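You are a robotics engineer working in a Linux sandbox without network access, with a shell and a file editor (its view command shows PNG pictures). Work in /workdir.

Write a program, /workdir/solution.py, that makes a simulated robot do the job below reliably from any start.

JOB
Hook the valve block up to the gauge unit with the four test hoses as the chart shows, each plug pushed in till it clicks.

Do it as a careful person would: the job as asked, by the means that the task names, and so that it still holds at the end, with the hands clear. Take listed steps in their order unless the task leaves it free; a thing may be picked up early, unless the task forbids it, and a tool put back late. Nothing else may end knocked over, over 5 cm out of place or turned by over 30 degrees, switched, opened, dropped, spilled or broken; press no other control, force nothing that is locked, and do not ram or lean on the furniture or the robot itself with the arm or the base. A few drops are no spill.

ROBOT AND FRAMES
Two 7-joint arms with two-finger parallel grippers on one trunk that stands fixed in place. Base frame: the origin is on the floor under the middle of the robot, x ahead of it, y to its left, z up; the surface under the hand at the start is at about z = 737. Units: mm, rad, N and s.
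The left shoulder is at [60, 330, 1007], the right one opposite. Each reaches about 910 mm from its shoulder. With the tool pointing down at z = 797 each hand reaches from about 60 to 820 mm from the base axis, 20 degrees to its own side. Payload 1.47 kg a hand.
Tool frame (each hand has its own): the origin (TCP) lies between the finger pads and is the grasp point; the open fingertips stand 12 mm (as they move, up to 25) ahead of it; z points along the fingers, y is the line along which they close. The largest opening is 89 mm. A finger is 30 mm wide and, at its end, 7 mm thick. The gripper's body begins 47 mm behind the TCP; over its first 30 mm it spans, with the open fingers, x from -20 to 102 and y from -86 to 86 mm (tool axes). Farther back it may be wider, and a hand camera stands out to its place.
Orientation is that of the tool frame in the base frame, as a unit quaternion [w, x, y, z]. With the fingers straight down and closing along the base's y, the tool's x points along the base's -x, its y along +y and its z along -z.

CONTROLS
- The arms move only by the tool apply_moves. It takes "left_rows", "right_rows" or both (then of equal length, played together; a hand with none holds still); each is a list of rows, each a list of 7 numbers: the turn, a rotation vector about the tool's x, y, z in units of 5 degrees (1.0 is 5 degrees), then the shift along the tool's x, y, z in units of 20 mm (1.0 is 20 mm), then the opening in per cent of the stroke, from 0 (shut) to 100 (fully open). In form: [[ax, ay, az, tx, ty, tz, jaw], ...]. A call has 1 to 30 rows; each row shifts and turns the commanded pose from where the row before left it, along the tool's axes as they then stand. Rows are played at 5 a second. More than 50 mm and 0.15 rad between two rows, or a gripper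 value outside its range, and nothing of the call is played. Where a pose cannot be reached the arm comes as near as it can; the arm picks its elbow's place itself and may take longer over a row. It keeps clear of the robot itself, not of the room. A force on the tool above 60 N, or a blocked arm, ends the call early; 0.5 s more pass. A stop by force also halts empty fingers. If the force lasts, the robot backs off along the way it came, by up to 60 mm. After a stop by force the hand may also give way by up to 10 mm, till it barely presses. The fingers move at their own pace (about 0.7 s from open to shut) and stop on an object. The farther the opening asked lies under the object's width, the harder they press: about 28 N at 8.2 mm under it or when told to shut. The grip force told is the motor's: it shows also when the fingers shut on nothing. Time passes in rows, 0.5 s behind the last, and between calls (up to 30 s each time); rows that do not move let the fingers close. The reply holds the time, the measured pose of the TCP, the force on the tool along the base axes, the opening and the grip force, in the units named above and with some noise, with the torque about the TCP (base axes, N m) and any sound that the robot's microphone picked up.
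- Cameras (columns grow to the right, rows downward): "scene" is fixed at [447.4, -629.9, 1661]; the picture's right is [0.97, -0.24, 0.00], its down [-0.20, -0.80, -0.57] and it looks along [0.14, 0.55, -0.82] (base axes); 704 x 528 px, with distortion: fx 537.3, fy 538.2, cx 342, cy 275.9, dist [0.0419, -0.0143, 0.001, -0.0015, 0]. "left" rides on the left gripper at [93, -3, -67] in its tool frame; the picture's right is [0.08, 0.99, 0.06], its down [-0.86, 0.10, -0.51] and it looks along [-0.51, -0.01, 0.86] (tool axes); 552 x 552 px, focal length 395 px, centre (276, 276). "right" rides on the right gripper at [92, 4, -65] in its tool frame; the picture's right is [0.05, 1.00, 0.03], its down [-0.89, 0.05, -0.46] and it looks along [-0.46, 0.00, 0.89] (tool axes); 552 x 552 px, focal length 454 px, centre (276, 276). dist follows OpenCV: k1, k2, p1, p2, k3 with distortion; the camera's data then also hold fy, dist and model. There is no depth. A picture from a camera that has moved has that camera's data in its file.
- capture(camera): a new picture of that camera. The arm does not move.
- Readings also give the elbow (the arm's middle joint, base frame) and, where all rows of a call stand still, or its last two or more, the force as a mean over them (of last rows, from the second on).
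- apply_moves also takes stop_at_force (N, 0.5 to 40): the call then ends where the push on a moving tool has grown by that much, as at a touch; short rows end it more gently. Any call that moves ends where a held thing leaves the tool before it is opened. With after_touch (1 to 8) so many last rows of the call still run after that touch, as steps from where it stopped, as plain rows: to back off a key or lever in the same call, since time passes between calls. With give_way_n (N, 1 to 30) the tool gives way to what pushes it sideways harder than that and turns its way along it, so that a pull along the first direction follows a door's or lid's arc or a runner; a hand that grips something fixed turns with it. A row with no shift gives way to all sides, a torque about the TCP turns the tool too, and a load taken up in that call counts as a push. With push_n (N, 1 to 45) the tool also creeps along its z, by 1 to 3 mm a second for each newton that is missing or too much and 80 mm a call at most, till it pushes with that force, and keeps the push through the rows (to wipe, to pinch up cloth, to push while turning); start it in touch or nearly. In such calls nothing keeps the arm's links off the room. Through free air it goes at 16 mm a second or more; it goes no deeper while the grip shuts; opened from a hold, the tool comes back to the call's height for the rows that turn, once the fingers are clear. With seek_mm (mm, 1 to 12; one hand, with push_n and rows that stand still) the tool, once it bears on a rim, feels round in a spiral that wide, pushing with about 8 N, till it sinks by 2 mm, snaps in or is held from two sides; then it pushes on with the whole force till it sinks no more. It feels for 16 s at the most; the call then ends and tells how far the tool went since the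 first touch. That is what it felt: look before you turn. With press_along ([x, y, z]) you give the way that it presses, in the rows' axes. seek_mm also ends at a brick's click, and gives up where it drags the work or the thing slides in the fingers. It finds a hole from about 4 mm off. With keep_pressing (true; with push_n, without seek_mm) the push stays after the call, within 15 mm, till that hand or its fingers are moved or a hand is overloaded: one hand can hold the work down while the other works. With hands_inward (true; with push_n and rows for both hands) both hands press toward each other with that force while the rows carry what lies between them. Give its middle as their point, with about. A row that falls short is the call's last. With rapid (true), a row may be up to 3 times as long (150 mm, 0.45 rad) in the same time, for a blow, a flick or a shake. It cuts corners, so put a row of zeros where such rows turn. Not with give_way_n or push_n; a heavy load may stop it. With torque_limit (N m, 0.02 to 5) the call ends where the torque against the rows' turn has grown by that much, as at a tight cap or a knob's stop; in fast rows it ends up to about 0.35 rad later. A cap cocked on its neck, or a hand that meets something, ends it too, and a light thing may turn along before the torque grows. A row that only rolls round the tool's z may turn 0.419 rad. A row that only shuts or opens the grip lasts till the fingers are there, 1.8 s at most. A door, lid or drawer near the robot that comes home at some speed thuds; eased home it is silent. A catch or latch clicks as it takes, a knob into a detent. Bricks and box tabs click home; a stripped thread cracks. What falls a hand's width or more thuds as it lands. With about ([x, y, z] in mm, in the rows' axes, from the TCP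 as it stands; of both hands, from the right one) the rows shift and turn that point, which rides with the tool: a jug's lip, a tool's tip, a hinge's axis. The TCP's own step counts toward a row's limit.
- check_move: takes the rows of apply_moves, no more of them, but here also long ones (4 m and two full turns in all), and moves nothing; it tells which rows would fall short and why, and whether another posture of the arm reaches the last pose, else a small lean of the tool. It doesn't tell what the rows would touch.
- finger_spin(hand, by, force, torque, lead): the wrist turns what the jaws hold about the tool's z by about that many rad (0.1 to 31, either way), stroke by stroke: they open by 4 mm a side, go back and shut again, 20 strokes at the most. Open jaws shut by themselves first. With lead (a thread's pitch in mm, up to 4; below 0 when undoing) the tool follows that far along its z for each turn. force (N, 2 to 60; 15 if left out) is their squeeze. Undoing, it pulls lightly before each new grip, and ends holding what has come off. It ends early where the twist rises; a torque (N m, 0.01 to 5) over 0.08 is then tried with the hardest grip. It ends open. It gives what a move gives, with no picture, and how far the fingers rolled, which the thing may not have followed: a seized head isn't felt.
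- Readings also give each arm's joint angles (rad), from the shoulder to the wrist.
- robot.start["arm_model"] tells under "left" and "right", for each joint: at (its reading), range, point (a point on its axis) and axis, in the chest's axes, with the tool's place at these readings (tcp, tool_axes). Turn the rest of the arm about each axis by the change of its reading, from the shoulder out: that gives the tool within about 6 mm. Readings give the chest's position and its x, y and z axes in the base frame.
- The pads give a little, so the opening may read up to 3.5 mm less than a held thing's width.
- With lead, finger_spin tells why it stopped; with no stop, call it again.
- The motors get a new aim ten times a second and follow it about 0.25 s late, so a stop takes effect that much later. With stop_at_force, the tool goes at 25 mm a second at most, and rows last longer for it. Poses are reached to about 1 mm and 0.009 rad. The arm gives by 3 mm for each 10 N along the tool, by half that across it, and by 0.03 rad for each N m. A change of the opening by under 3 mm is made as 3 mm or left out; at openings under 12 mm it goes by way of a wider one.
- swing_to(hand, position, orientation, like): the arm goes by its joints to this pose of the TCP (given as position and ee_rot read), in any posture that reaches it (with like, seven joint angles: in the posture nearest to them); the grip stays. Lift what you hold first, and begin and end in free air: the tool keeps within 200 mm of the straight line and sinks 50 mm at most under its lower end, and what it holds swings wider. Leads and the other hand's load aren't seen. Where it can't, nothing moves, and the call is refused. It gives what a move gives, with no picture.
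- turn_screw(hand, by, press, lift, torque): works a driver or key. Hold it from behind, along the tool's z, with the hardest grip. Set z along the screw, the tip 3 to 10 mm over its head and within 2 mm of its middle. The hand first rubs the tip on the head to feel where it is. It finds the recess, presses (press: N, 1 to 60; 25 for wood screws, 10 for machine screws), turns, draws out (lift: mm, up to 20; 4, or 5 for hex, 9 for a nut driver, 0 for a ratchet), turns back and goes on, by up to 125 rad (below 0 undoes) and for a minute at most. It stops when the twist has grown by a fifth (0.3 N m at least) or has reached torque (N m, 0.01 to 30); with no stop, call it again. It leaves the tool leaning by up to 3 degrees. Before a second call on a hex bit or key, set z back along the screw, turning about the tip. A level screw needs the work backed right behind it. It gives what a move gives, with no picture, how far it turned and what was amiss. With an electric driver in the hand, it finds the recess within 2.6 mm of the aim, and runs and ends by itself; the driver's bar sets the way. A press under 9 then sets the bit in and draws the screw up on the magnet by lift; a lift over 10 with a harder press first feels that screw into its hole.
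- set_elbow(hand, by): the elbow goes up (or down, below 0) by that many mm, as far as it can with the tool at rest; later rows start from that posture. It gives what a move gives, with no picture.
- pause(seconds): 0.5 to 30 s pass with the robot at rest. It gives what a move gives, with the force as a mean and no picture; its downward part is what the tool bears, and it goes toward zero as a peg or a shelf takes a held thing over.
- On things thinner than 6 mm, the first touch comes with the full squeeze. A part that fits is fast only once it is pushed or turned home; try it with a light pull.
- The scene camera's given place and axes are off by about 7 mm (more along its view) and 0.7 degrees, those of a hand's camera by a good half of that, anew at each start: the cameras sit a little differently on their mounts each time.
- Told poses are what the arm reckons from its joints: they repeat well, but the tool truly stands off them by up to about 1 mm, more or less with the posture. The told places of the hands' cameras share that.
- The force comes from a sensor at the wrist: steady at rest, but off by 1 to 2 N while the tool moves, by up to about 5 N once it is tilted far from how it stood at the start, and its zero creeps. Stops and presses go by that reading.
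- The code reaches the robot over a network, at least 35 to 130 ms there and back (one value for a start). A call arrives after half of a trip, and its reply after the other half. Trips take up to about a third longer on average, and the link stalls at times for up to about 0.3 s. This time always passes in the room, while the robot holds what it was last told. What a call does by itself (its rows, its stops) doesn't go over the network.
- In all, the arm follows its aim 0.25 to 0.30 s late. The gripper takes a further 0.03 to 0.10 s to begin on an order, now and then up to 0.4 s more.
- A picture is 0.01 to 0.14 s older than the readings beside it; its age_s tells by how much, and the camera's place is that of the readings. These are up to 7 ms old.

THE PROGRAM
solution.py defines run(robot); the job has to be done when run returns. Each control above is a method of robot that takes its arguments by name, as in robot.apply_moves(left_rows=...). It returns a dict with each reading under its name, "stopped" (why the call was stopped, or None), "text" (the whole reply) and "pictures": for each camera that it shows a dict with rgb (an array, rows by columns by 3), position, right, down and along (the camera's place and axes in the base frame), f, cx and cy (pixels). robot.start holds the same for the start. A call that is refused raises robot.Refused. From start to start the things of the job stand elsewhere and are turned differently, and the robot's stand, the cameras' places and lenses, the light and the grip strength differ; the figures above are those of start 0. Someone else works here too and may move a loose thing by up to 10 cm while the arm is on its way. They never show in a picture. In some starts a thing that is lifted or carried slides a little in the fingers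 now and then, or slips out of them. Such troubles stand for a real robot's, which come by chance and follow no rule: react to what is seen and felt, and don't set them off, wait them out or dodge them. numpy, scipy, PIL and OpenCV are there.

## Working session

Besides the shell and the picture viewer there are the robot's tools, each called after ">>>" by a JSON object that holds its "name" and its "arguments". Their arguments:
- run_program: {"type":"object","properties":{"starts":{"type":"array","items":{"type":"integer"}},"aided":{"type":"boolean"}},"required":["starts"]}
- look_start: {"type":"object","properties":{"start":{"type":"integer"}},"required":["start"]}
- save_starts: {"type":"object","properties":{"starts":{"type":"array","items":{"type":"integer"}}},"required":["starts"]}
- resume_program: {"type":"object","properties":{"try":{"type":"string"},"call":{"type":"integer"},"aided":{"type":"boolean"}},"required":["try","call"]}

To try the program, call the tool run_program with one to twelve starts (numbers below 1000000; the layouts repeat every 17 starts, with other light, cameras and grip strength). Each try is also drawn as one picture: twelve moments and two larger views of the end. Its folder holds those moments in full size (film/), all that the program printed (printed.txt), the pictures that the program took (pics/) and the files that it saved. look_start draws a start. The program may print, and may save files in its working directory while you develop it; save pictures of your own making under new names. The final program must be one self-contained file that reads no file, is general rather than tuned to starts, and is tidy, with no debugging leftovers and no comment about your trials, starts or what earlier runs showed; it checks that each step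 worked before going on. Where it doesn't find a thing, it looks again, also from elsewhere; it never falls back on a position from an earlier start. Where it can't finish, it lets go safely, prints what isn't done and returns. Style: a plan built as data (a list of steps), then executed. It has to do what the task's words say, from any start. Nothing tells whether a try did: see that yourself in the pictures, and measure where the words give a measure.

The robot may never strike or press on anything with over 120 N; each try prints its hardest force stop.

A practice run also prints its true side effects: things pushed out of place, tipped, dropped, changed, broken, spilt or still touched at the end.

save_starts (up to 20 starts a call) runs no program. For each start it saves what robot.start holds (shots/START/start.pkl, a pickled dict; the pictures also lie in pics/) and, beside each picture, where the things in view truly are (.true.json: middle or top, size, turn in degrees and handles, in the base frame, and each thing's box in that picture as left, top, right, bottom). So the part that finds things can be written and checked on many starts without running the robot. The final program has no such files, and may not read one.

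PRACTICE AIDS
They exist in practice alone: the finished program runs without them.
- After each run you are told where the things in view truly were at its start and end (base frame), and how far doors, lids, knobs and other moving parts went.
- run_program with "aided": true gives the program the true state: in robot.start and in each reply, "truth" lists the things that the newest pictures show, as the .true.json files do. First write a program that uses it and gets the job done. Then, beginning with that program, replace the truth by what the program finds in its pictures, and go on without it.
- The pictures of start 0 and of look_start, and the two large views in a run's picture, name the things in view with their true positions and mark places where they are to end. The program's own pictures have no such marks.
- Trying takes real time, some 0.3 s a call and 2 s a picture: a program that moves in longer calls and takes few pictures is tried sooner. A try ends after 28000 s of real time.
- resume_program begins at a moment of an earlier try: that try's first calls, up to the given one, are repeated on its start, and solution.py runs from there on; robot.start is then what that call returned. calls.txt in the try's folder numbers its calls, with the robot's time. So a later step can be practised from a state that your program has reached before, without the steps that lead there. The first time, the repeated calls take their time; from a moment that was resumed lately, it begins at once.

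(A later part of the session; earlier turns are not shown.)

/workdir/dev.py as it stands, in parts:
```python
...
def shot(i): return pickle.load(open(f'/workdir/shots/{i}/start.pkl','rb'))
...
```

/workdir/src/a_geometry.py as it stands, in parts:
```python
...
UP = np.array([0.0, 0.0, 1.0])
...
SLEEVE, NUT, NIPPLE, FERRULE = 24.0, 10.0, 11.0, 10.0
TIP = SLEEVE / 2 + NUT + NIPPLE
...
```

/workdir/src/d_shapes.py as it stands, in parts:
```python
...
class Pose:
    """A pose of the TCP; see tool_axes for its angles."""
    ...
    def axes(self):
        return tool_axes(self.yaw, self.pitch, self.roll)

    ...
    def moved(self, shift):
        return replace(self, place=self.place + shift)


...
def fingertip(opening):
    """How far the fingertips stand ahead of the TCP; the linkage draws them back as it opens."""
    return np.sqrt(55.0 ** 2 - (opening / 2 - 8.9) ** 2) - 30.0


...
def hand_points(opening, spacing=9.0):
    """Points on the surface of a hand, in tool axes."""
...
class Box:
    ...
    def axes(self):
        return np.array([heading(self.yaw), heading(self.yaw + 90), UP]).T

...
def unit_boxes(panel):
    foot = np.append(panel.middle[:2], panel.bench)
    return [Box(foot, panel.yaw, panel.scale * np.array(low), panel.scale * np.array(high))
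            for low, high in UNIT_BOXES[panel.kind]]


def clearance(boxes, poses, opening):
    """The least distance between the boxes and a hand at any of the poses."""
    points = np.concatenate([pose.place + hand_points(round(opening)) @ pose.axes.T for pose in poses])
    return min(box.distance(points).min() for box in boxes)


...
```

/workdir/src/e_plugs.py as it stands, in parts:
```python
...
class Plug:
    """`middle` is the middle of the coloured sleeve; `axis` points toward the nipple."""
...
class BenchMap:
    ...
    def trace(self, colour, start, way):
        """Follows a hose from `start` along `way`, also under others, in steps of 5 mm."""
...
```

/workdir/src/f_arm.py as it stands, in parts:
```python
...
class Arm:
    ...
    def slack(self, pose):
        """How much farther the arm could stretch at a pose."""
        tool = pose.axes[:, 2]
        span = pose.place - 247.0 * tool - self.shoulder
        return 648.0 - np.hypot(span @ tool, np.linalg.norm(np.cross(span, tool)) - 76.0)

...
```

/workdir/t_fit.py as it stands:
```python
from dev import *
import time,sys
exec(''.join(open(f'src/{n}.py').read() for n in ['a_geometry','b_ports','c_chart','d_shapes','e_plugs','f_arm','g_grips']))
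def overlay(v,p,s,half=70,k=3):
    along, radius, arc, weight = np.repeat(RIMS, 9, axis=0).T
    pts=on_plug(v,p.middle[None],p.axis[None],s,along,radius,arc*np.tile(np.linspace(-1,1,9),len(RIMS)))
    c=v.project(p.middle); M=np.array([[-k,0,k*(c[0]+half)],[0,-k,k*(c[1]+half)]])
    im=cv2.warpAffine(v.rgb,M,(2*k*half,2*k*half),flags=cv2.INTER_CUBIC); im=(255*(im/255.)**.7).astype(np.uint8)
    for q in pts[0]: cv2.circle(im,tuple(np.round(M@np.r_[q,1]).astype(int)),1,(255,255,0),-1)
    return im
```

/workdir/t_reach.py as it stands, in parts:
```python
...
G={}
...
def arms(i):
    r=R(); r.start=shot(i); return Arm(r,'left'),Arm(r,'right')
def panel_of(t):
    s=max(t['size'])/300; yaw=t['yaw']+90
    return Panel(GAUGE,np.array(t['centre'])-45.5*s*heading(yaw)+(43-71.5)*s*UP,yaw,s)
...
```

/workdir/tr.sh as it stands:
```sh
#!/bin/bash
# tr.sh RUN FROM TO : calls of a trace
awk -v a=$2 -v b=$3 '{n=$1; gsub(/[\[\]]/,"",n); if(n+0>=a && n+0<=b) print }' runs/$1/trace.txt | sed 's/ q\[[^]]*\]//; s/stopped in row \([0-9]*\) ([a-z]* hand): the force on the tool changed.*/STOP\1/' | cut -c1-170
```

```bash
cd /workdir && ./tr.sh 014_start6 210 248 | grep -v "^\[" ; echo; ./tr.sh 014_start7 651 692 | grep -v "^\["
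```

```text
  210 pic right
  211 t296 apply r n8 [669.1, 9.0, 813.5] F[-1.1, 0.7, 0.2] w13.3
  212 check every row is in reach
  213 t300 apply l n15 [780.9, 43.7, 913.5] F[-0.2, -1.7, 1.9] w0.0
  214 t302 apply l n9 [781.0, 43.6, 903.5] F[-0.7, -1.7, 3.1] w0.0 STOP7
  215 t303 apply l n2 [780.2, 44.0, 903.7] F[1.7, -1.6, 10.4] w0.0
  216 t304 apply l n2 [779.9, 44.3, 903.6] F[7.0, -3.8, 21.7] w0.0
  217 t306 apply l n2 [779.2, 44.9, 903.3] F[-0.4, -2.0, 2.1] w0.0 stops so far: 1 stopped in row 2 (left hand): the arm was blocked (hand on something outside); the comm
  218 t307 apply l n5 [777.9, 45.6, 902.9] F[9.3, -3.8, 31.0] w0.0 stops so far: 1
  219 t309 apply l n2 [778.5, 46.2, 902.6] F[-0.7, -1.7, 3.5] w0.0 stops so far: 2 stopped in row 2 (left hand): the arm was blocked (hand on something outside); the comm
  220 pic right
  221 t311 apply r n4 [678.9, 9.5, 798.4] F[-1.1, 0.6, 0.1] w13.3 stops so far: 2
  222 t312 apply r n1 [681.7, 9.3, 798.6] F[-1.0, 0.6, 0.0] w13.3 stops so far: 2
  223 t312 apply r n1 [683.9, 10.4, 798.8] F[-1.2, 0.8, -0.3] w13.3 stops so far: 2
  224 t313 apply r n1 [686.2, 10.1, 798.2] F[-3.7, 0.7, 0.0] w13.3 stops so far: 2
  225 t314 apply r n1 [687.2, 10.2, 798.0] F[-6.1, 0.2, -0.2] w13.3 stops so far: 2
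  226 t315 apply r n1 [689.6, 10.1, 798.2] F[-8.4, -1.3, 1.1] w13.3 stops so far: 2
  227 t316 apply r n1 [690.8, 10.4, 798.1] F[-12.3, -2.2, 2.3] w13.3 stops so far: 2
  228 t316 apply r n1 [691.8, 10.4, 798.4] F[-14.2, -1.9, 1.8] w13.3 stops so far: 2
  229 t317 apply r n1 [694.4, 11.1, 798.0] F[-13.1, -0.6, 2.3] w13.3 stops so far: 2
  230 t318 apply r n1 [697.2, 12.1, 797.8] F[-12.5, 1.7, -2.0] w13.3 stops so far: 2
  231 t319 apply r n1 [697.3, 12.1, 797.8] F[-2.5, 1.2, -0.7] w13.3 stops so far: 2
  232 pic right
  233 t321 apply r n3 [697.2, 12.2, 797.9] F[-1.0, 0.7, 0.2] w20.9 stops so far: 2
  234 t322 apply r n3 [673.2, 11.4, 797.3] F[-1.2, 0.8, 0.2] w20.9 stops so far: 2
  235 t323 apply r n3 [673.1, 11.4, 797.2] F[-1.2, 0.5, -0.1] w7.5 stops so far: 2
  236 t325 apply r n1 [675.7, 11.6, 796.6] F[-4.0, 1.1, -1.0] w7.5 stops so far: 2
  237 t326 apply r n1 [676.1, 12.4, 795.8] F[-7.6, 0.2, -0.1] w7.5 stops so far: 2
  238 t326 apply r n1 [676.4, 12.7, 795.5] F[-12.5, -1.0, 0.6] w7.5 stops so far: 2
  239 t327 apply r n1 [678.5, 13.3, 795.3] F[-13.7, -0.7, 0.9] w7.5 stops so far: 2
  240 t328 apply r n1 [680.6, 13.8, 795.3] F[-13.8, -0.1, -0.1] w8.1 stops so far: 2
  241 t329 apply r n1 [682.7, 13.9, 795.2] F[-15.1, 0.0, 0.2] w8.1 heard: snap stops so far: 2
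  242 t330 apply r n1 [682.6, 13.8, 795.5] F[-4.7, 0.3, 0.2] w8.1 stops so far: 2
  243 t332 apply r n3 [683.4, 14.1, 794.4] F[-1.0, 0.7, 0.2] w28.1 stops so far: 2
  244 t333 apply r n3 [668.7, 4.4, 811.8] F[-1.0, 0.6, 0.1] w28.1 stops so far: 2
  245 t335 apply l n8 [761.6, 113.0, 959.1] F[0.2, -1.4, 1.8] w0.0 stops so far: 2
  246 t336 apply l n1 [761.6, 113.0, 958.9] F[-0.1, -1.7, 2.2] w0.0 stops so far: 2
  247 t339 apply l n11 [421.6, 332.8, 1039.2] F[-0.3, -0.4, -0.2] w88.4 stops so far: 2
  248 t340 apply r n3 [628.0, 2.7, 862.1] F[-1.1, 0.7, 0.1] w28.1 stops so far: 2

  651 t1064 apply r n16 [606.9, -211.1, 880.2] F[-0.5, -0.5, -0.8] w14.7
  652 pic right
  653 t1067 apply r n8 [646.3, -279.4, 805.0] F[-0.7, -0.4, 0.3] w14.7
  654 check every row is in reach
  655 t1072 apply l n19 [739.4, -227.5, 919.2] F[0.3, 0.0, 1.1] w0.0
  656 t1074 apply l n9 [740.0, -227.5, 907.5] F[-0.2, -0.1, 1.1] w0.0 STOP8
  657 t1075 apply l n2 [738.1, -226.7, 907.3] F[0.9, 1.1, 10.4] w0.0
  658 t1076 apply l n2 [736.9, -226.0, 906.7] F[8.5, -2.9, 18.8] w0.0
  659 t1078 apply l n3 [736.2, -225.8, 906.5] F[-0.3, -0.5, 1.7] w0.0 stops so far: 1 stopped in row 3 (left hand): the arm was blocked (hand on something outside); the c
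  660 t1079 apply l n5 [733.8, -224.1, 906.0] F[11.6, -5.1, 25.5] w0.0 stops so far: 1
  661 t1081 apply l n2 [731.6, -224.0, 905.6] F[0.1, -0.1, 1.5] w0.0 stops so far: 2 stopped in row 2 (left hand): the arm was blocked (hand on something outside); the co
  662 pic right
  663 t1082 apply r n3 [655.1, -277.1, 789.9] F[-0.5, -0.1, 0.0] w14.5 stops so far: 2
  664 t1083 apply r n1 [657.2, -277.0, 789.8] F[-0.2, -0.1, 0.3] w14.5 stops so far: 2
  665 t1084 apply r n1 [659.7, -276.7, 789.8] F[-1.4, -1.4, -0.4] w14.5 stops so far: 2
  666 t1085 apply r n1 [661.9, -277.1, 789.9] F[-5.2, -1.9, 0.5] w14.5 stops so far: 2
  667 t1086 apply r n1 [663.2, -277.1, 789.9] F[-7.4, -1.7, 0.5] w14.5 stops so far: 2
  668 t1087 apply r n1 [666.3, -277.1, 789.9] F[-6.5, -1.6, -0.1] w14.5 stops so far: 2
  669 t1088 apply r n1 [668.7, -277.0, 789.8] F[-7.1, -1.1, -1.0] w14.5 stops so far: 2
  670 t1088 apply r n1 [671.6, -277.0, 790.3] F[-6.6, -1.8, -2.0] w14.5 stops so far: 2
  671 t1089 apply r n1 [674.9, -276.9, 789.9] F[-6.9, -1.9, -0.5] w14.5 stops so far: 2
  672 t1090 apply r n1 [674.9, -276.8, 789.8] F[-0.5, -0.4, -2.7] w14.5 stops so far: 2
  673 pic right
  674 t1092 apply r n3 [674.6, -276.9, 790.3] F[-0.2, 0.2, -0.2] w21.2 stops so far: 2
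  675 t1093 apply r n3 [649.1, -281.2, 791.4] F[-0.4, -0.5, 0.0] w21.2 stops so far: 2
  676 t1094 apply r n3 [649.1, -281.1, 791.5] F[-0.1, -0.4, 0.3] w6.7 stops so far: 2
  677 t1095 apply r n1 [650.7, -280.3, 791.0] F[-3.2, -1.0, -0.3] w6.7 stops so far: 2
  678 t1096 apply r n1 [652.1, -280.5, 790.5] F[-6.7, -1.0, -0.7] w6.7 stops so far: 2
  679 t1097 apply r n1 [654.5, -280.3, 790.8] F[-7.0, -1.3, -0.8] w6.7 stops so far: 2
  680 t1098 apply r n1 [656.8, -280.3, 790.2] F[-6.7, -1.4, -1.0] w6.7 stops so far: 2
  681 t1099 apply r n1 [659.8, -280.3, 790.0] F[-7.4, -1.3, -0.4] w6.7 stops so far: 2
  682 t1100 apply r n1 [662.5, -280.2, 790.0] F[-8.0, -2.0, -0.7] w7.1 stops so far: 2
  683 t1100 apply r n1 [665.3, -280.2, 790.1] F[-7.3, -1.3, -1.5] w7.1 stops so far: 2
  684 t1101 apply r n1 [668.2, -280.4, 789.9] F[-8.5, -2.3, -0.7] w6.7 stops so far: 2
  685 t1102 apply r n1 [667.8, -280.4, 790.2] F[-1.9, -0.4, -0.6] w6.7 stops so far: 2
  686 t1103 apply r n2 [665.4, -281.0, 790.7] F[-0.5, -0.3, 0.1] w6.7 stops so far: 2
  687 t1104 apply r n3 [665.4, -281.1, 790.6] F[-0.6, -0.4, 0.2] w20.8 stops so far: 2
  688 t1106 apply r n2 [672.0, -277.2, 789.9] F[-0.3, -0.4, -0.1] w20.8 stops so far: 2
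  689 t1107 apply r n3 [672.5, -279.4, 790.1] F[-2.1, -2.5, 0.7] w14.5 stops so far: 2
  690 t1111 apply r n16 [642.6, -281.4, 790.4] F[-0.5, -0.2, 0.2] w14.5 stops so far: 2
  691 t1113 apply l n8 [694.0, -164.0, 948.9] F[0.1, -0.4, 0.6] w0.0 stops so far: 2
  692 t1114 apply l n1 [694.4, -163.9, 948.8] F[-0.1, -0.5, 0.4] w0.0 stops so far: 2
```

```bash
cd /workdir
cat dev.py; cat t_reach.py; cat exp_head.py; grep -n "apply l" runs/013_start7/trace.txt | awk '$0 ~ /F\[[^]]*, [2-4][0-9]\.[0-9]\]/' | cut -c1-110 | head; 
```

```text
import numpy as np,cv2,pickle,json
from scipy.spatial.transform import Rotation as Rot
np.set_printoptions(suppress=True,precision=2,linewidth=170)
def camR(p):
    M=np.array([p['right'],p['down'],p['along']],float).T
    u,_,v=np.linalg.svd(M); return u@v
def proj(p,X):
    c=(np.asarray(X,float)-p['position'])@camR(p)
    x=c[...,0]/c[...,2];y=c[...,1]/c[...,2]
    if 'dist' in p:
        k1,k2,p1,p2,k3=p['dist'];r=x*x+y*y;g=1+k1*r+k2*r*r+k3*r**3
        x,y=x*g+2*p1*x*y+p2*(r+2*x*x),y*g+p1*(r+2*y*y)+2*p2*x*y
    uv=np.stack([x*p['f']+p['cx'],y*p.get('fy',p['f'])+p['cy']],-1)
    uv[c[...,2]<=0]=-1e4
    return uv
def ray(p,uv):
    d=camR(p)@np.array([(uv[0]-p['cx'])/p['f'],(uv[1]-p['cy'])/p['f'],1]);return d/np.linalg.norm(d)
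def tri(obs):
    A=np.zeros((3,3));b=np.zeros(3)
    for p,uv in obs:
        d=ray(p,uv);M=np.eye(3)-np.outer(d,d);A+=M;b+=M@p['position']
    return np.linalg.solve(A,b)
def rect(p,o,u,v,ur,vr,res):
    a=np.arange(ur[0],ur[1],res);b=np.arange(vr[0],vr[1],res)
    X=np.asarray(o,float)+a[None,:,None]*np.asarray(u,float)+b[:,None,None]*np.asarray(v,float)
    uv=proj(p,X).astype(np.float32)
    return cv2.remap(p['rgb'],uv[...,0],uv[...,1],cv2.INTER_CUBIC)
def save(n,im): cv2.imwrite(f'/workdir/v/{n}.png',im[...,::-1] if im.ndim==3 else im)
def tile(ims,n):
    h=max(i.shape[0] for i in ims);w=max(i.shape[1] for i in ims)
    ims=[np.pad(i if i.ndim==3 else np.dstack([i]*3),((0,h-i.shape[0]),(0,w-i.shape[1]),(0,0))) for i in ims]
    while len(ims)%n: ims.append(ims[0]*0)
    return np.vstack([np.hstack(ims[i:i+n]) for i in range(0,len(ims),n)])
def truth(i):
    T={}
    for c in ['scene','left','right']:
        for t in json.load(open(f'/workdir/shots/{i}/pics/000_{c}.true.json'))['things']:
            T[(t['name'],tuple(t.get('centre',[])))]=t
    return list(T.values())
def shot(i): return pickle.load(open(f'/workdir/shots/{i}/start.pkl','rb'))
S7=[1,2,5,6,7,8,10,11,13,14,15,16]
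def log7(i):
    L=pickle.load(open(f'/workdir/runs/007_start{i}/log.pkl','rb'))
    T={}
    for t,c,r in L:
        for x in r['truth']: T[(x['name'],tuple(np.round(np.array(x['centre'])/5)))]=x
    return [r['pictures'][c] for t,c,r in L],list(T.values())
def runlog(name):
    D=pickle.load(open(f'/workdir/runs/{name}/log.pkl','rb'))
    for e in D['log']: e['pic']['rgb']=cv2.imdecode(e['pic']['rgb'],1)
    D['by']={e['n']:e for e in D['log']}
    return D
from t_fit import *
G={}
for i in range(17):
    T=[t for t in truth(i) if t['name']=='gauge unit'] or ([t for t in log7(i)[1] if t['name']=='gauge unit'] if i in S7 else [])
    if T: G[i]=T[0]
class R: pass
def arms(i):
    r=R(); r.start=shot(i); return Arm(r,'left'),Arm(r,'right')
def panel_of(t):
    s=max(t['size'])/300; yaw=t['yaw']+90
    return Panel(GAUGE,np.array(t['centre'])-45.5*s*heading(yaw)+(43-71.5)*s*UP,yaw,s)
if __name__=='__main__':
  for i,t in G.items():
    L,_=arms(i); p=panel_of(t); best={}
    for lean in (62,70,78):
      for a in range(-60,150,10):
        for yaw in range(110,160,5):
            pose=Pose(p.middle+p.scale*(14*p.inward+a*p.rightward+100*UP),yaw,-lean); pose=pose.moved(-pose.axes@[-15,0,fingertip(0)])
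            if L.slack(pose)>8: best[lean]=(a,yaw)
    print(i,p.middle,round(p.yaw),round(p.scale,2),best)
  print(shot(0)['arm_model']['left'])

np.set_printoptions(suppress=True, precision=1, linewidth=200)
class XArm(Arm):
    def __init__(self, robot, name):
        self.robot, self.name, self.side = robot, name, SIDE_OF[name]
        self.reading = robot.start; self.pose = self.measured(); self.opening = 0.0; self.mount = np.zeros(6)
def truth_of(robot, cam, name, near):
    r = robot.capture(camera=cam); T = [t for t in r['truth'] if t['name'] == name]
    t = min(T, key=lambda t: np.linalg.norm(np.array(t['centre']) - near)); return t['centre'], t['tilt']
229:  172 t238 apply l n9 [751.2, -85.4, 907.3] F[-2.1, 3.0, 32.4] w0.0 q[ 3.  -1.4 -2.   0.9 -0.1  0.7 -1.4]
286:  214 t302 apply l n8 [749.9, -86.3, 907.6] F[-2.5, 3.9, 31.0] w0.0 q[ 3.  -1.3 -2.   1.2 -0.   0.4 -1.3]
341:  254 t364 apply l n8 [751.1, -87.6, 909.4] F[-4.7, 4.6, 31.5] w0.0 q[ 3.  -1.2 -2.1  1.1 -0.1  0.5 -1.1]
398:  296 t428 apply l n9 [756.0, -84.1, 907.6] F[-3.8, 5.0, 31.5] w0.0 q[ 3.  -1.3 -2.   1.2 -0.1  0.4 -1.3]
457:  338 t491 apply l n9 [759.8, -82.6, 907.6] F[-3.5, 4.8, 32.0] w0.0 q[ 3.  -1.3 -2.   1.1 -0.   0.4 -1.3]
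512:  378 t552 apply l n9 [762.9, -82.8, 907.6] F[-2.9, 4.8, 32.1] w0.0 q[ 3.  -1.3 -2.   1.1 -0.   0.5 -1.3]
582:  429 t626 apply l n8 [766.8, -85.0, 908.9] F[-3.3, 4.0, 31.0] w0.0 q[ 3.  -1.4 -1.9  1.  -0.4  0.6 -1. ]
638:  470 t689 apply l n9 [770.0, -83.0, 908.9] F[-1.3, 1.6, 31.3] w0.0 q[ 3.  -1.4 -1.9  1.  -0.5  0.6 -1. ]
699:  514 t755 apply l n9 [773.7, -81.8, 909.1] F[-1.1, 1.9, 31.0] w0.0 q[ 3.  -1.5 -1.8  0.9 -0.6  0.7 -0.9]
756:  556 t819 apply l n8 [773.5, -82.4, 909.1] F[-0.7, 2.1, 31.1] w0.0 q[ 3.  -1.5 -1.8  0.9 -0.7  0.7 -0.9]
```

```bash
cd /workdir && cat > t_brace.py <<'E'
from t_reach import *
def port_pose(panel,port,held,gap,roll):
    pitch = np.degrees(np.arctan2(held.axis[2], -held.axis[0]))
    pose = Pose(panel.port(port) - gap * panel.inward, panel.yaw, pitch, roll)
    return pose.moved(-pose.axes @ (held.middle + TIP * panel.scale * held.axis))
def cap(a,p,s):
    L=150*s; return 0.45*(20*L+45*(L*L-a*a)/L)/max(abs(p-a),30)
pitch=float(sys.argv[1])
held=Plug('red',np.array([-6.,0,22.]),np.array([-np.cos(np.radians(pitch)),0,np.sin(np.radians(pitch))]))
for i,t in G.items():
    L,Rr=arms(i); panel=panel_of(t); s=panel.scale; out=[]
    for port in range(4):
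        rolls=[r for r in (0,5,10,15,20,25,30) if clearance(unit_boxes(panel),[port_pose(panel,port,held,-NIPPLE*s,r)],15)>4]
        res=[]
        for roll in (0,max(rolls)):
            ready=port_pose(panel,port,held,12,roll); busy=[ready.moved(15*UP),ready.moved(28*panel.inward)]
            other = cKDTree(np.concatenate([pose.place + hand_points(30) @ pose.axes.T for pose in busy]))
            best=(0,)
            for aside, depth in itertools.product(range(-135, 111, 15), (25, 45, 65)):
                spot = panel.middle + s * (depth * panel.inward + aside * panel.rightward + 100 * UP)
                c=cap(aside*s,(port-1.5)*72*s,s)
                if c<=best[0]: continue
                for yaw, lean in itertools.product(range(75, 160, 10), (45, 54, 62, 70)):
                    pose = Pose(spot, yaw, -lean); pose = pose.moved(-pose.axes @ [-15, 0, fingertip(0)])
                    if L.slack(pose) > 8:
                        gap = other.query(pose.place + hand_points(0)[::4] @ pose.axes.T, distance_upper_bound=50)[0].min()
                        if gap>15: best=(c,aside,depth,yaw,lean); break
            res.append(f"r{roll}:"+("%d a%d d%d y%d l%d"%best if best[0] else "none"))
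        out.append(" ".join(res))
    print(i,"s%.2f"%s,panel.middle[:2].round()," | ".join(out))
E
python3 t_brace.py 9
```

```text
1 s1.05 [ 669. -282.] r0:85 a-120 d65 y95 l70 r10:101 a-105 d45 y95 l62 | r0:136 a-60 d65 y105 l70 r10:143 a-45 d45 y105 l62 | r0:121 a0 d25 y105 l70 r10:152 a15 d25 y105 l70 | r0:54 a30 d25 y115 l70 r10:54 a30 d25 y115 l70
2 s0.95 [ 720. -147.] r0:104 a-90 d65 y95 l54 r20:109 a-75 d45 y105 l70 | r0:138 a-15 d65 y105 l70 r20:138 a-15 d45 y95 l70 | r0:138 a15 d65 y105 l70 r20:138 a15 d25 y95 l70 | r0:109 a75 d45 y115 l70 r30:109 a75 d25 y115 l62
3 s1.04 [ 701. -217.] r0:114 a-90 d65 y95 l54 r10:114 a-90 d45 y95 l62 | r0:151 a-15 d65 y105 l70 r10:151 a-15 d65 y105 l70 | r0:151 a15 d65 y115 l70 r10:151 a15 d25 y105 l62 | r0:81 a60 d25 y125 l70 r10:81 a60 d25 y125 l70
5 s1.02 [ 701. -177.] r0:112 a-90 d65 y95 l54 r10:112 a-90 d45 y95 l70 | r0:145 a-30 d65 y105 l54 r10:148 a-15 d45 y95 l70 | r0:148 a15 d45 y105 l70 r10:148 a15 d25 y95 l70 | r0:81 a60 d25 y105 l70 r30:112 a90 d25 y115 l70
6 s0.94 [728. -81.] r0:90 a-105 d65 y95 l54 r20:109 a-75 d65 y95 l62 | r0:121 a-60 d65 y95 l70 r20:136 a-15 d65 y105 l54 | r0:136 a15 d65 y105 l70 r20:136 a15 d25 y95 l54 | r0:109 a75 d45 y105 l62 r30:109 a75 d25 y105 l54
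7 s1.05 [ 689. -153.] r0:115 a-90 d45 y85 l45 r10:115 a-90 d45 y85 l45 | r0:152 a-15 d65 y95 l70 r10:152 a-15 d45 y95 l70 | r0:152 a15 d45 y95 l62 r10:152 a15 d25 y95 l54 | r0:109 a75 d25 y105 l70 r10:115 a90 d25 y105 l70
8 s1.02 [ 700. -196.] r0:98 a-105 d65 y95 l70 r10:98 a-105 d45 y95 l62 | r0:133 a-60 d45 y95 l62 r10:145 a-30 d65 y105 l70 | r0:121 a0 d25 y95 l70 r10:148 a15 d25 y105 l54 | r0:81 a60 d25 y105 l70 r30:112 a90 d25 y125 l70
9 s1.07 [ 706. -219.] r0:103 a-105 d65 y105 l54 r5:117 a-90 d65 y105 l62 | r0:146 a-45 d65 y105 l70 r5:146 a-45 d65 y105 l70 | r0:121 a0 d25 y105 l70 r5:155 a15 d45 y115 l70 | r0:81 a60 d25 y125 l70 r5:81 a60 d25 y125 l70
10 s1.04 [ 694. -197.] r0:66 a-135 d45 y95 l70 r10:100 a-105 d45 y95 l70 | r0:135 a-60 d45 y95 l70 r10:142 a-45 d45 y95 l70 | r0:121 a0 d25 y95 l70 r10:151 a15 d25 y95 l70 | r0:81 a60 d25 y105 l62 r10:109 a75 d25 y105 l70
11 s0.99 [ 660. -156.] r0:63 a-135 d45 y85 l62 r15:108 a-90 d45 y85 l70 | r0:128 a-60 d45 y85 l70 r15:143 a-15 d45 y85 l70 | r0:143 a15 d45 y85 l70 r15:143 a15 d25 y85 l54 | r0:109 a75 d45 y95 l70 r30:109 a75 d25 y85 l62
13 s0.94 [ 697. -173.] r0:76 a-120 d65 y95 l54 r20:109 a-75 d65 y95 l62 | r0:128 a-45 d65 y95 l70 r20:136 a-15 d65 y105 l54 | r0:121 a0 d45 y95 l70 r20:136 a15 d25 y95 l62 | r0:81 a60 d25 y105 l62 r30:109 a75 d25 y105 l62
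14 s1.08 [ 695. -181.] r0:104 a-105 d65 y95 l70 r5:104 a-105 d65 y95 l70 | r0:140 a-60 d45 y95 l70 r5:147 a-45 d45 y95 l70 | r0:121 a0 d25 y95 l62 r5:156 a15 d25 y95 l70 | r0:81 a60 d25 y105 l62 r5:109 a75 d25 y105 l70
15 s1.08 [ 680. -255.] r0:69 a-135 d45 y95 l70 r5:69 a-135 d25 y95 l62 | r0:93 a-75 d25 y95 l62 r5:140 a-60 d25 y95 l70 | r0:85 a-15 d25 y105 l62 r5:121 a0 d25 y105 l62 | r0:65 a45 d25 y115 l70 r5:65 a45 d25 y115 l70
16 s1.04 [ 728. -175.] r0:100 a-105 d65 y105 l54 r10:113 a-90 d45 y95 l70 | r0:142 a-45 d65 y105 l70 r10:147 a-30 d45 y105 l70 | r0:121 a0 d25 y105 l70 r10:150 a15 d25 y105 l62 | r0:81 a60 d25 y115 l70 r10:109 a75 d25 y135 l70
```

```bash
cd /workdir && cat > t_stats.py <<'E'
import re,sys,numpy as np
for run in sys.argv[1:]:
    L=[l for l in open(f'runs/{run}/trace.txt') if l.startswith('[')]; out=[];last=None
    for l in L:
        if '>> connect' in l: out.append('|'+l.split()[4][0]+l.split()[5][0])
        if '== take' in l: last=l
        elif 'in_hand' in l and last:
            if '!!' in l: out.append('X')
            else:
                v=[float(x) for x in re.findall(r'-?\d+\.\d*',l.split('Plug')[1])]
                out.append(f"{np.degrees(np.arctan2(v[5],-v[3])):.0f}")
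            last=None
    print(run,' '.join(out))
E
python3 t_stats.py 014_start{6,2,7,4} 013_start{6,2,7}; grep -n "sealer\|force stop\|blocked" runs/014_start7/trace.txt | cut -c1-150 | head -20; ls runs/014_start7; tail -5 runs/014_start7/calls.txt
```

```text
014_start6 |bv 9 |wv 10 |gv 9 |rv 17 |wg 9 16 |rg 9 7 27 29 |rg 26 9 9 9 |rg 9 9 6 9 |bg 9 |gg 9 9 9 10 |gg 10 11 12 11 |gg 12 10 11 12 |rg 7 9 9 26 |rg 9 32 29 8 |rg 5 20 |gg 12 12 |gg 12 11 12 11 |gg 12 12 12 |gg 12 12 11 9 |gg 8 9 8 6 |gg 7 7 7 7
014_start2 |bv X |bv 9 |wv 16 |rv 9 |gv 7 |wg X |wg 9 12 12 12 |wg 13 18 11 16 |rg 7 10 X |rg 7 10 12 13 |rg 6 7 9 12 |gg X |gg 6 6 6 8 |gg 9 9 9 |bg 9 9 |rg |rg 9 10 10 |rg 9 9 10 10 |wg 13 20 6 |wg 9 12 5 28 |wg 9 24 |gg 6 7 9 8 |gg 9 7 9 8 |gg 8 8 |rg 11 12 12 11 |rg 11 10 12 11 |rg |gg 7 6 3 |gg 5 5 |gg |wg 6 9 9 |wg 13 22 9 9 |wg 8 9 9
014_start7 |bv 9 |wv 9 |gv 9 |rv 9 |gg 8 9 10 9 |gg 6 6 6 7 |gg 7 7 7 7 |wg 9 5 9 |wg 9 9 10 10 |wg 12 12 12 12 |bg 8 9 8 11 |bg 19 |bg 16 |rg 9 9 9 15 |rg 18 9 8 9 |rg 9 7 |wg 9 12 12 |wg 10 11 12 12 |wg 12 12 13 13 |rg 9 9 9 |rg 6 6 |rg 9 |gg 7 9 9 10 |gg 8 12 9 9 |gg 9 9 16 |bg 9 15 19 31 |bg 32 29 8 9 |bg 9 9 6 6 |wg 12 15 |wg 9 16 18 |wg 21 |rg 9 8 8 8 |rg 6 6 8 |rg 9 |bg 6 8 7 |bg 7 8 6 10 |bg 12 |gg 6 |gg 8 |gg 9
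014_start4 |gv 8 |bv 9 |rv 8 |wv 9 |wg 9 13 18 24 |wg 9 9 9 |wg 15 15 14 15 |rg 9 9 X |rg 9 9 9 6 |rg |bg 9 |bg |bg |gg 9 13 9 9 |gg 17 18 19 18 |gg 23 |wg 16 24 9 23 |wg 9 7 9 7 |wg 9 6 7 6 |bg 9 |rg 9 |rg 15 7 16 |rg 22 9 9 5 |wg 6 9 9 9 |wg 9 9 7 15 |wg 13 18 14 |rg |rg |rg
013_start6 |bv 10 |wv 9 |gv 9 |rv 19 |wg 10 |rg 8 |bg 8 |gg 8 |bg |bg |bg |rg |rg |rg |bg |bg |bg |gg |gg |gg
013_start2 |bv 9 |wv 8 |rv 8 |gv X |gv |gv 8 |wg 9 |rg X |rg 9 10 |gg 9 |bg 9 |bg |bg |bg |bg |bg |bg |bg |bg
013_start7 |bv 8 |wv 9 |gv 9 |rv 9 |gg 9 9 10 6 |gg 7 8 8 9 |gg 9 9 8 |wg 9 |bg 8 |rg 9 |bg |bg |bg |gg 8 |gg |gg |rg |rg |rg |wg |wg |wg |gg |gg |gg |bg |bg |bg
952:  659 t1078 apply l n3 [736.2, -225.8, 906.5] F[-0.3, -0.5, 1.7] w0.0 q[ 0.9  1.3 -0.6  0.8  2.   0.4 -1.5] stops so far: 1 stopped in row 3 (left
954:  661 t1081 apply l n2 [731.6, -224.0, 905.6] F[0.1, -0.1, 1.5] w0.0 q[ 0.9  1.2 -0.6  0.9  2.1  0.4 -1.8] stops so far: 2 stopped in row 2 (left 
1040:  726 t1182 apply l n3 [755.2, -222.6, 906.3] F[0.0, -0.4, 1.0] w0.0 q[ 0.9  1.4 -0.6  0.6  1.7  0.2 -1.1] stops so far: 3 stopped in row 3 (left
1042:  728 t1185 apply l n2 [751.7, -221.7, 905.3] F[-0.6, -1.0, 2.4] w0.0 q[ 0.9  1.4 -0.4  0.6  1.9  0.1 -1.5] stops so far: 4 stopped in row 2 (lef
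2352:  1625 t2741 apply l n3 [752.0, -222.9, 906.5] F[0.2, 0.3, 1.5] w0.0 q[ 0.9  1.4 -0.5  0.6  1.6  0.2 -1.2] stops so far: 5 stopped in row 3 (left
2354:  1627 t2745 apply l n3 [748.2, -221.4, 905.3] F[-0.3, 0.2, 0.8] w0.0 q[ 0.9  1.3 -0.4  0.6  1.9  0.1 -1.6] stops so far: 6 stopped in row 3 (lef
2428:  1684 t2826 apply l n3 [757.2, -207.3, 906.5] F[-0.3, 0.6, 1.7] w0.0 q[ 0.9  1.3 -0.4  0.7  1.7  0.2 -1.3] stops so far: 7 stopped in row 3 (lef
2430:  1686 t2830 apply l n2 [754.2, -206.3, 905.4] F[-0.5, 0.3, 0.9] w0.0 q[ 0.8  1.3 -0.3  0.7  1.9  0.1 -1.7] stops so far: 8 stopped in row 2 (lef
2441:  1694 t2837 apply r n1 [726.2, -279.6, 789.9] F[2.6, 1.2, -2.2] w14.7 q[-0.9  1.5  1.4  1.4 -1.   1.  -3.1] the right forearm leant on something
2442:  1695 t2838 apply r n1 [725.1, -280.4, 790.3] F[1.3, 1.4, -1.6] w14.7 q[-0.9  1.5  1.4  1.4 -1.   1.  -3.1] the right forearm leant on something
2444:  1697 t2840 apply r n1 [721.2, -279.7, 795.9] F[-2.9, -0.2, 0.8] w14.7 q[-0.9  1.5  1.4  1.4 -1.   1.  -3.1] the right forearm leant on somethin
2448:  1701 t2844 apply r n1 [725.2, -279.3, 796.5] F[-1.6, -0.2, -0.2] w14.7 q[-0.9  1.5  1.4  1.4 -1.   1.  -3.1] the right forearm leant on somethi
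2449:  1702 t2845 apply r n1 [725.3, -279.3, 796.4] F[-2.1, -0.1, -0.1] w14.7 q[-0.9  1.5  1.4  1.4 -1.   1.  -3.1] the right forearm leant on somethi
2450:  1703 t2846 apply r n1 [725.3, -279.3, 796.4] F[-1.4, -0.1, -0.6] w14.7 q[-0.9  1.5  1.4  1.4 -1.   1.  -3.1] the right forearm leant on somethi
2451:  1704 t2847 apply r n1 [725.2, -279.2, 796.5] F[-1.0, 0.0, -0.3] w14.7 q[-0.9  1.5  1.4  1.4 -1.   1.  -3.1] the right forearm leant on somethin
2452:  1705 t2848 apply r n1 [725.2, -279.2, 796.5] F[-1.0, 0.1, -0.6] w14.7 q[-0.9  1.5  1.4  1.4 -1.   1.  -3.1] the right forearm leant on somethin
2453:  1706 t2850 apply r n1 [725.2, -279.2, 796.4] F[-1.3, 0.1, -0.5] w14.7 q[-0.9  1.5  1.4  1.4 -1.   1.  -3.1] the right forearm leant on somethin
2454:  1707 t2851 apply r n1 [725.2, -279.2, 796.4] F[-1.3, 0.0, -0.4] w14.7 q[-0.9  1.5  1.4  1.4 -1.   1.  -3.1] the right forearm leant on somethin
2455:  1708 t2852 apply r n1 [725.2, -279.2, 796.4] F[-1.4, 0.0, -0.5] w14.7 q[-0.9  1.5  1.4  1.4 -1.   1.  -3.1] the right forearm leant on somethin
2456:  1709 t2853 apply r n1 [725.2, -279.2, 796.4] F[-1.6, -0.2, -0.5] w14.7 q[-0.9  1.5  1.4  1.4 -1.   1.  -3.1] the right forearm leant on somethi
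calls.txt
film
film.png
log.pkl
pics
printed.txt
solution.py
trace.txt
2666 4539.8 s apply_moves
2667 4542.9 s apply_moves
2668 4543.0 s capture
2669 4544.0 s apply_moves
2670 4546.8 s apply_moves
```

```bash
cd /workdir && cat > t_elb.py <<'E'
import pickle,sys,numpy as np
np.set_printoptions(suppress=True,precision=0,linewidth=200)
for run in sys.argv[1:]:
    D=pickle.load(open(f'runs/{run}/log.pkl','rb'))
    for h in ('left','right'):
        E=[(e['n'],e['reading'][h+'_elbow'],e['reading'][h+'_position']) for e in D['log'] if e['hand']==h]
        k=max(1,len(E)//14)
        print(run,h,' '.join(f"{n}:{np.array(e)}" for n,e,p in E[::k]))
        n,e,p=min(E,key=lambda x:x[1][2]); print('  lowest',n,np.array(e),np.array(p))
E
python3 t_elb.py 014_start7 013_start6; grep -h "leant" runs/014_start7/trace.txt | head -1 | sed 's/.*\] the/the/'; grep -c leant runs/01[34]*/trace.txt; python3 -c "
from dev import *
m=shot(0)['arm_model']['right']
for k,v in m.items(): print(k,np.round(np.array(v),2).tolist())"
```

```text
014_start7 left 4:[  40.  393. 1297.] 6:[ 119.  298. 1297.] 8:[ 142.  246. 1280.] 10:[  72.  346. 1304.] 12:[ 164.  214. 1261.] 14:[ 110.  371. 1297.] 40:[ 100.  456. 1274.] 42:[ 100.  456. 1274.] 44:[  50.  506. 1247.] 51:[ 208.  212. 1237.] 53:[ 238.  202. 1208.] 71:[  80.  350. 1303.] 73:[ 188.  284. 1272.] 80:[ 204.  239. 1251.] 82:[ 234.  224. 1224.] 100:[  80.  347. 1303.] 102:[-112.  412. 1235.] 109:[ 206.  288. 1263.] 111:[ 243.  283. 1237.] 129:[  80.  334. 1304.] 131:[ 121.  344. 1298.] 138:[ 202.  315. 1268.] 140:[ 239.  314. 1244.] 980:[ 249.  230. 1214.] 1891:[ 249.  243. 1219.] 2668:[ 253.  240. 1215.]
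  lowest 53 [ 238.  202. 1208.] [643.  83. 810.]
014_start7 right 18:[  28. -374. 1300.] 264:[  90. -336. 1303.] 426:[ 178. -234. 1263.] 591:[  92. -336. 1303.] 794:[ 112. -327. 1300.] 962:[ 113. -327. 1300.] 1130:[ 210. -286. 1260.] 1293:[ 197. -315. 1271.] 1474:[ 131. -343. 1296.] 1670:[ 120. -375. 1295.] 1872:[ 131. -333. 1296.] 2070:[ 130. -357. 1295.] 2239:[ 127. -326. 1297.] 2410:[ 195. -320. 1272.] 2609:[ 244. -383. 1235.]
  lowest 1720 [ 286. -523. 1026.] [ 725. -279.  796.]
013_start6 left 4:[  24.  369. 1300.] 8:[ 182.  234. 1261.] 12:[ 208.  249. 1252.] 36:[ 127.  320. 1297.] 40:[ 139.  321. 1294.] 49:[ 239.  228. 1222.] 67:[ 179.  323. 1280.] 76:[ 241.  259. 1232.] 93:[  39.  359. 1302.] 102:[ 242.  303. 1241.] 119:[ 245.  347. 1240.] 134:[  81.  331. 1304.] 143:[ 222.  302. 1255.] 387:[ 262.  241. 1207.]
  lowest 540 [ 261.  234. 1204.] [ 624.  161. 1016.]
013_start6 right 18:[  32. -381. 1299.] 161:[ 127. -311. 1296.] 230:[ 128. -314. 1296.] 288:[ 298. -316. 1185.] 347:[ 126. -310. 1297.] 365:[ 125. -309. 1297.] 383:[ 253. -235. 1213.] 407:[  18. -426. 1286.] 427:[ 122. -300. 1297.] 445:[ 122. -297. 1296.] 463:[ 120. -291. 1296.] 482:[ 127. -308. 1296.] 500:[ 126. -308. 1297.] 518:[ 126. -306. 1296.] 536:[ 252. -222. 1207.]
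  lowest 176 [ 277. -193. 1158.] [672.  17. 818.]
the right forearm leant on something, up to 38 N hardest press of base, trunk or arm so far: 33 N stops so far: 9 stopped in row 1 (right hand): the arm was blocked (forearm on something outside); the commanded pose is now t
runs/013_start2/trace.txt:0
runs/013_start6/trace.txt:0
runs/013_start7/trace.txt:0
runs/014_start2/trace.txt:0
runs/014_start4/trace.txt:0
runs/014_start6/trace.txt:0
runs/014_start7/trace.txt:25
at [1.17, -0.51, -0.46, 1.93, -0.22, 1.68, -2.4]
range [[-3.05, 3.05], [-2.02, 2.06], [-3.05, 3.05], [-0.05, 3.16], [-3.05, 3.05], [-1.66, 3.11], [-3.05, 3.05]]
point [[60.0, -330.0, 0.0], [60.0, -330.0, 0.0], [4.5, -461.3, 256.0], [41.8, -432.4, 278.9], [297.9, -219.6, 390.6], [297.9, -219.6, 390.6], [353.8, -168.1, 293.7]]
axis [[0.0, 0.0, 1.0], [-0.92, 0.39, 0.0], [-0.19, -0.45, 0.87], [-0.68, 0.7, 0.21], [0.73, 0.67, 0.11], [-0.68, 0.74, 0.0], [-0.0, 0.0, -1.0]]Traceback (most recent call last):
    return bound(*args, **kwds)
numpy._core._exceptions._UFuncOutputCastingError: Cannot cast ufunc 'multiply' output from dtype('float64') to dtype('bool') with casting rule 'same_kind'

During handling of the above exception, another exception occurred:

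Traceback (most recent call last):
  File "<string>", line 4, in <module>
    for k,v in m.items(): print(k,np.round(np.array(v),2).tolist())
                                  ~~~~~~~~^^^^^^^^^^^^^^^
numpy._core._exceptions._UFuncOutputCastingError: Cannot cast ufunc 'multiply' output from dtype('float64') to dtype('bool') with casting rule 'same_kind'
```

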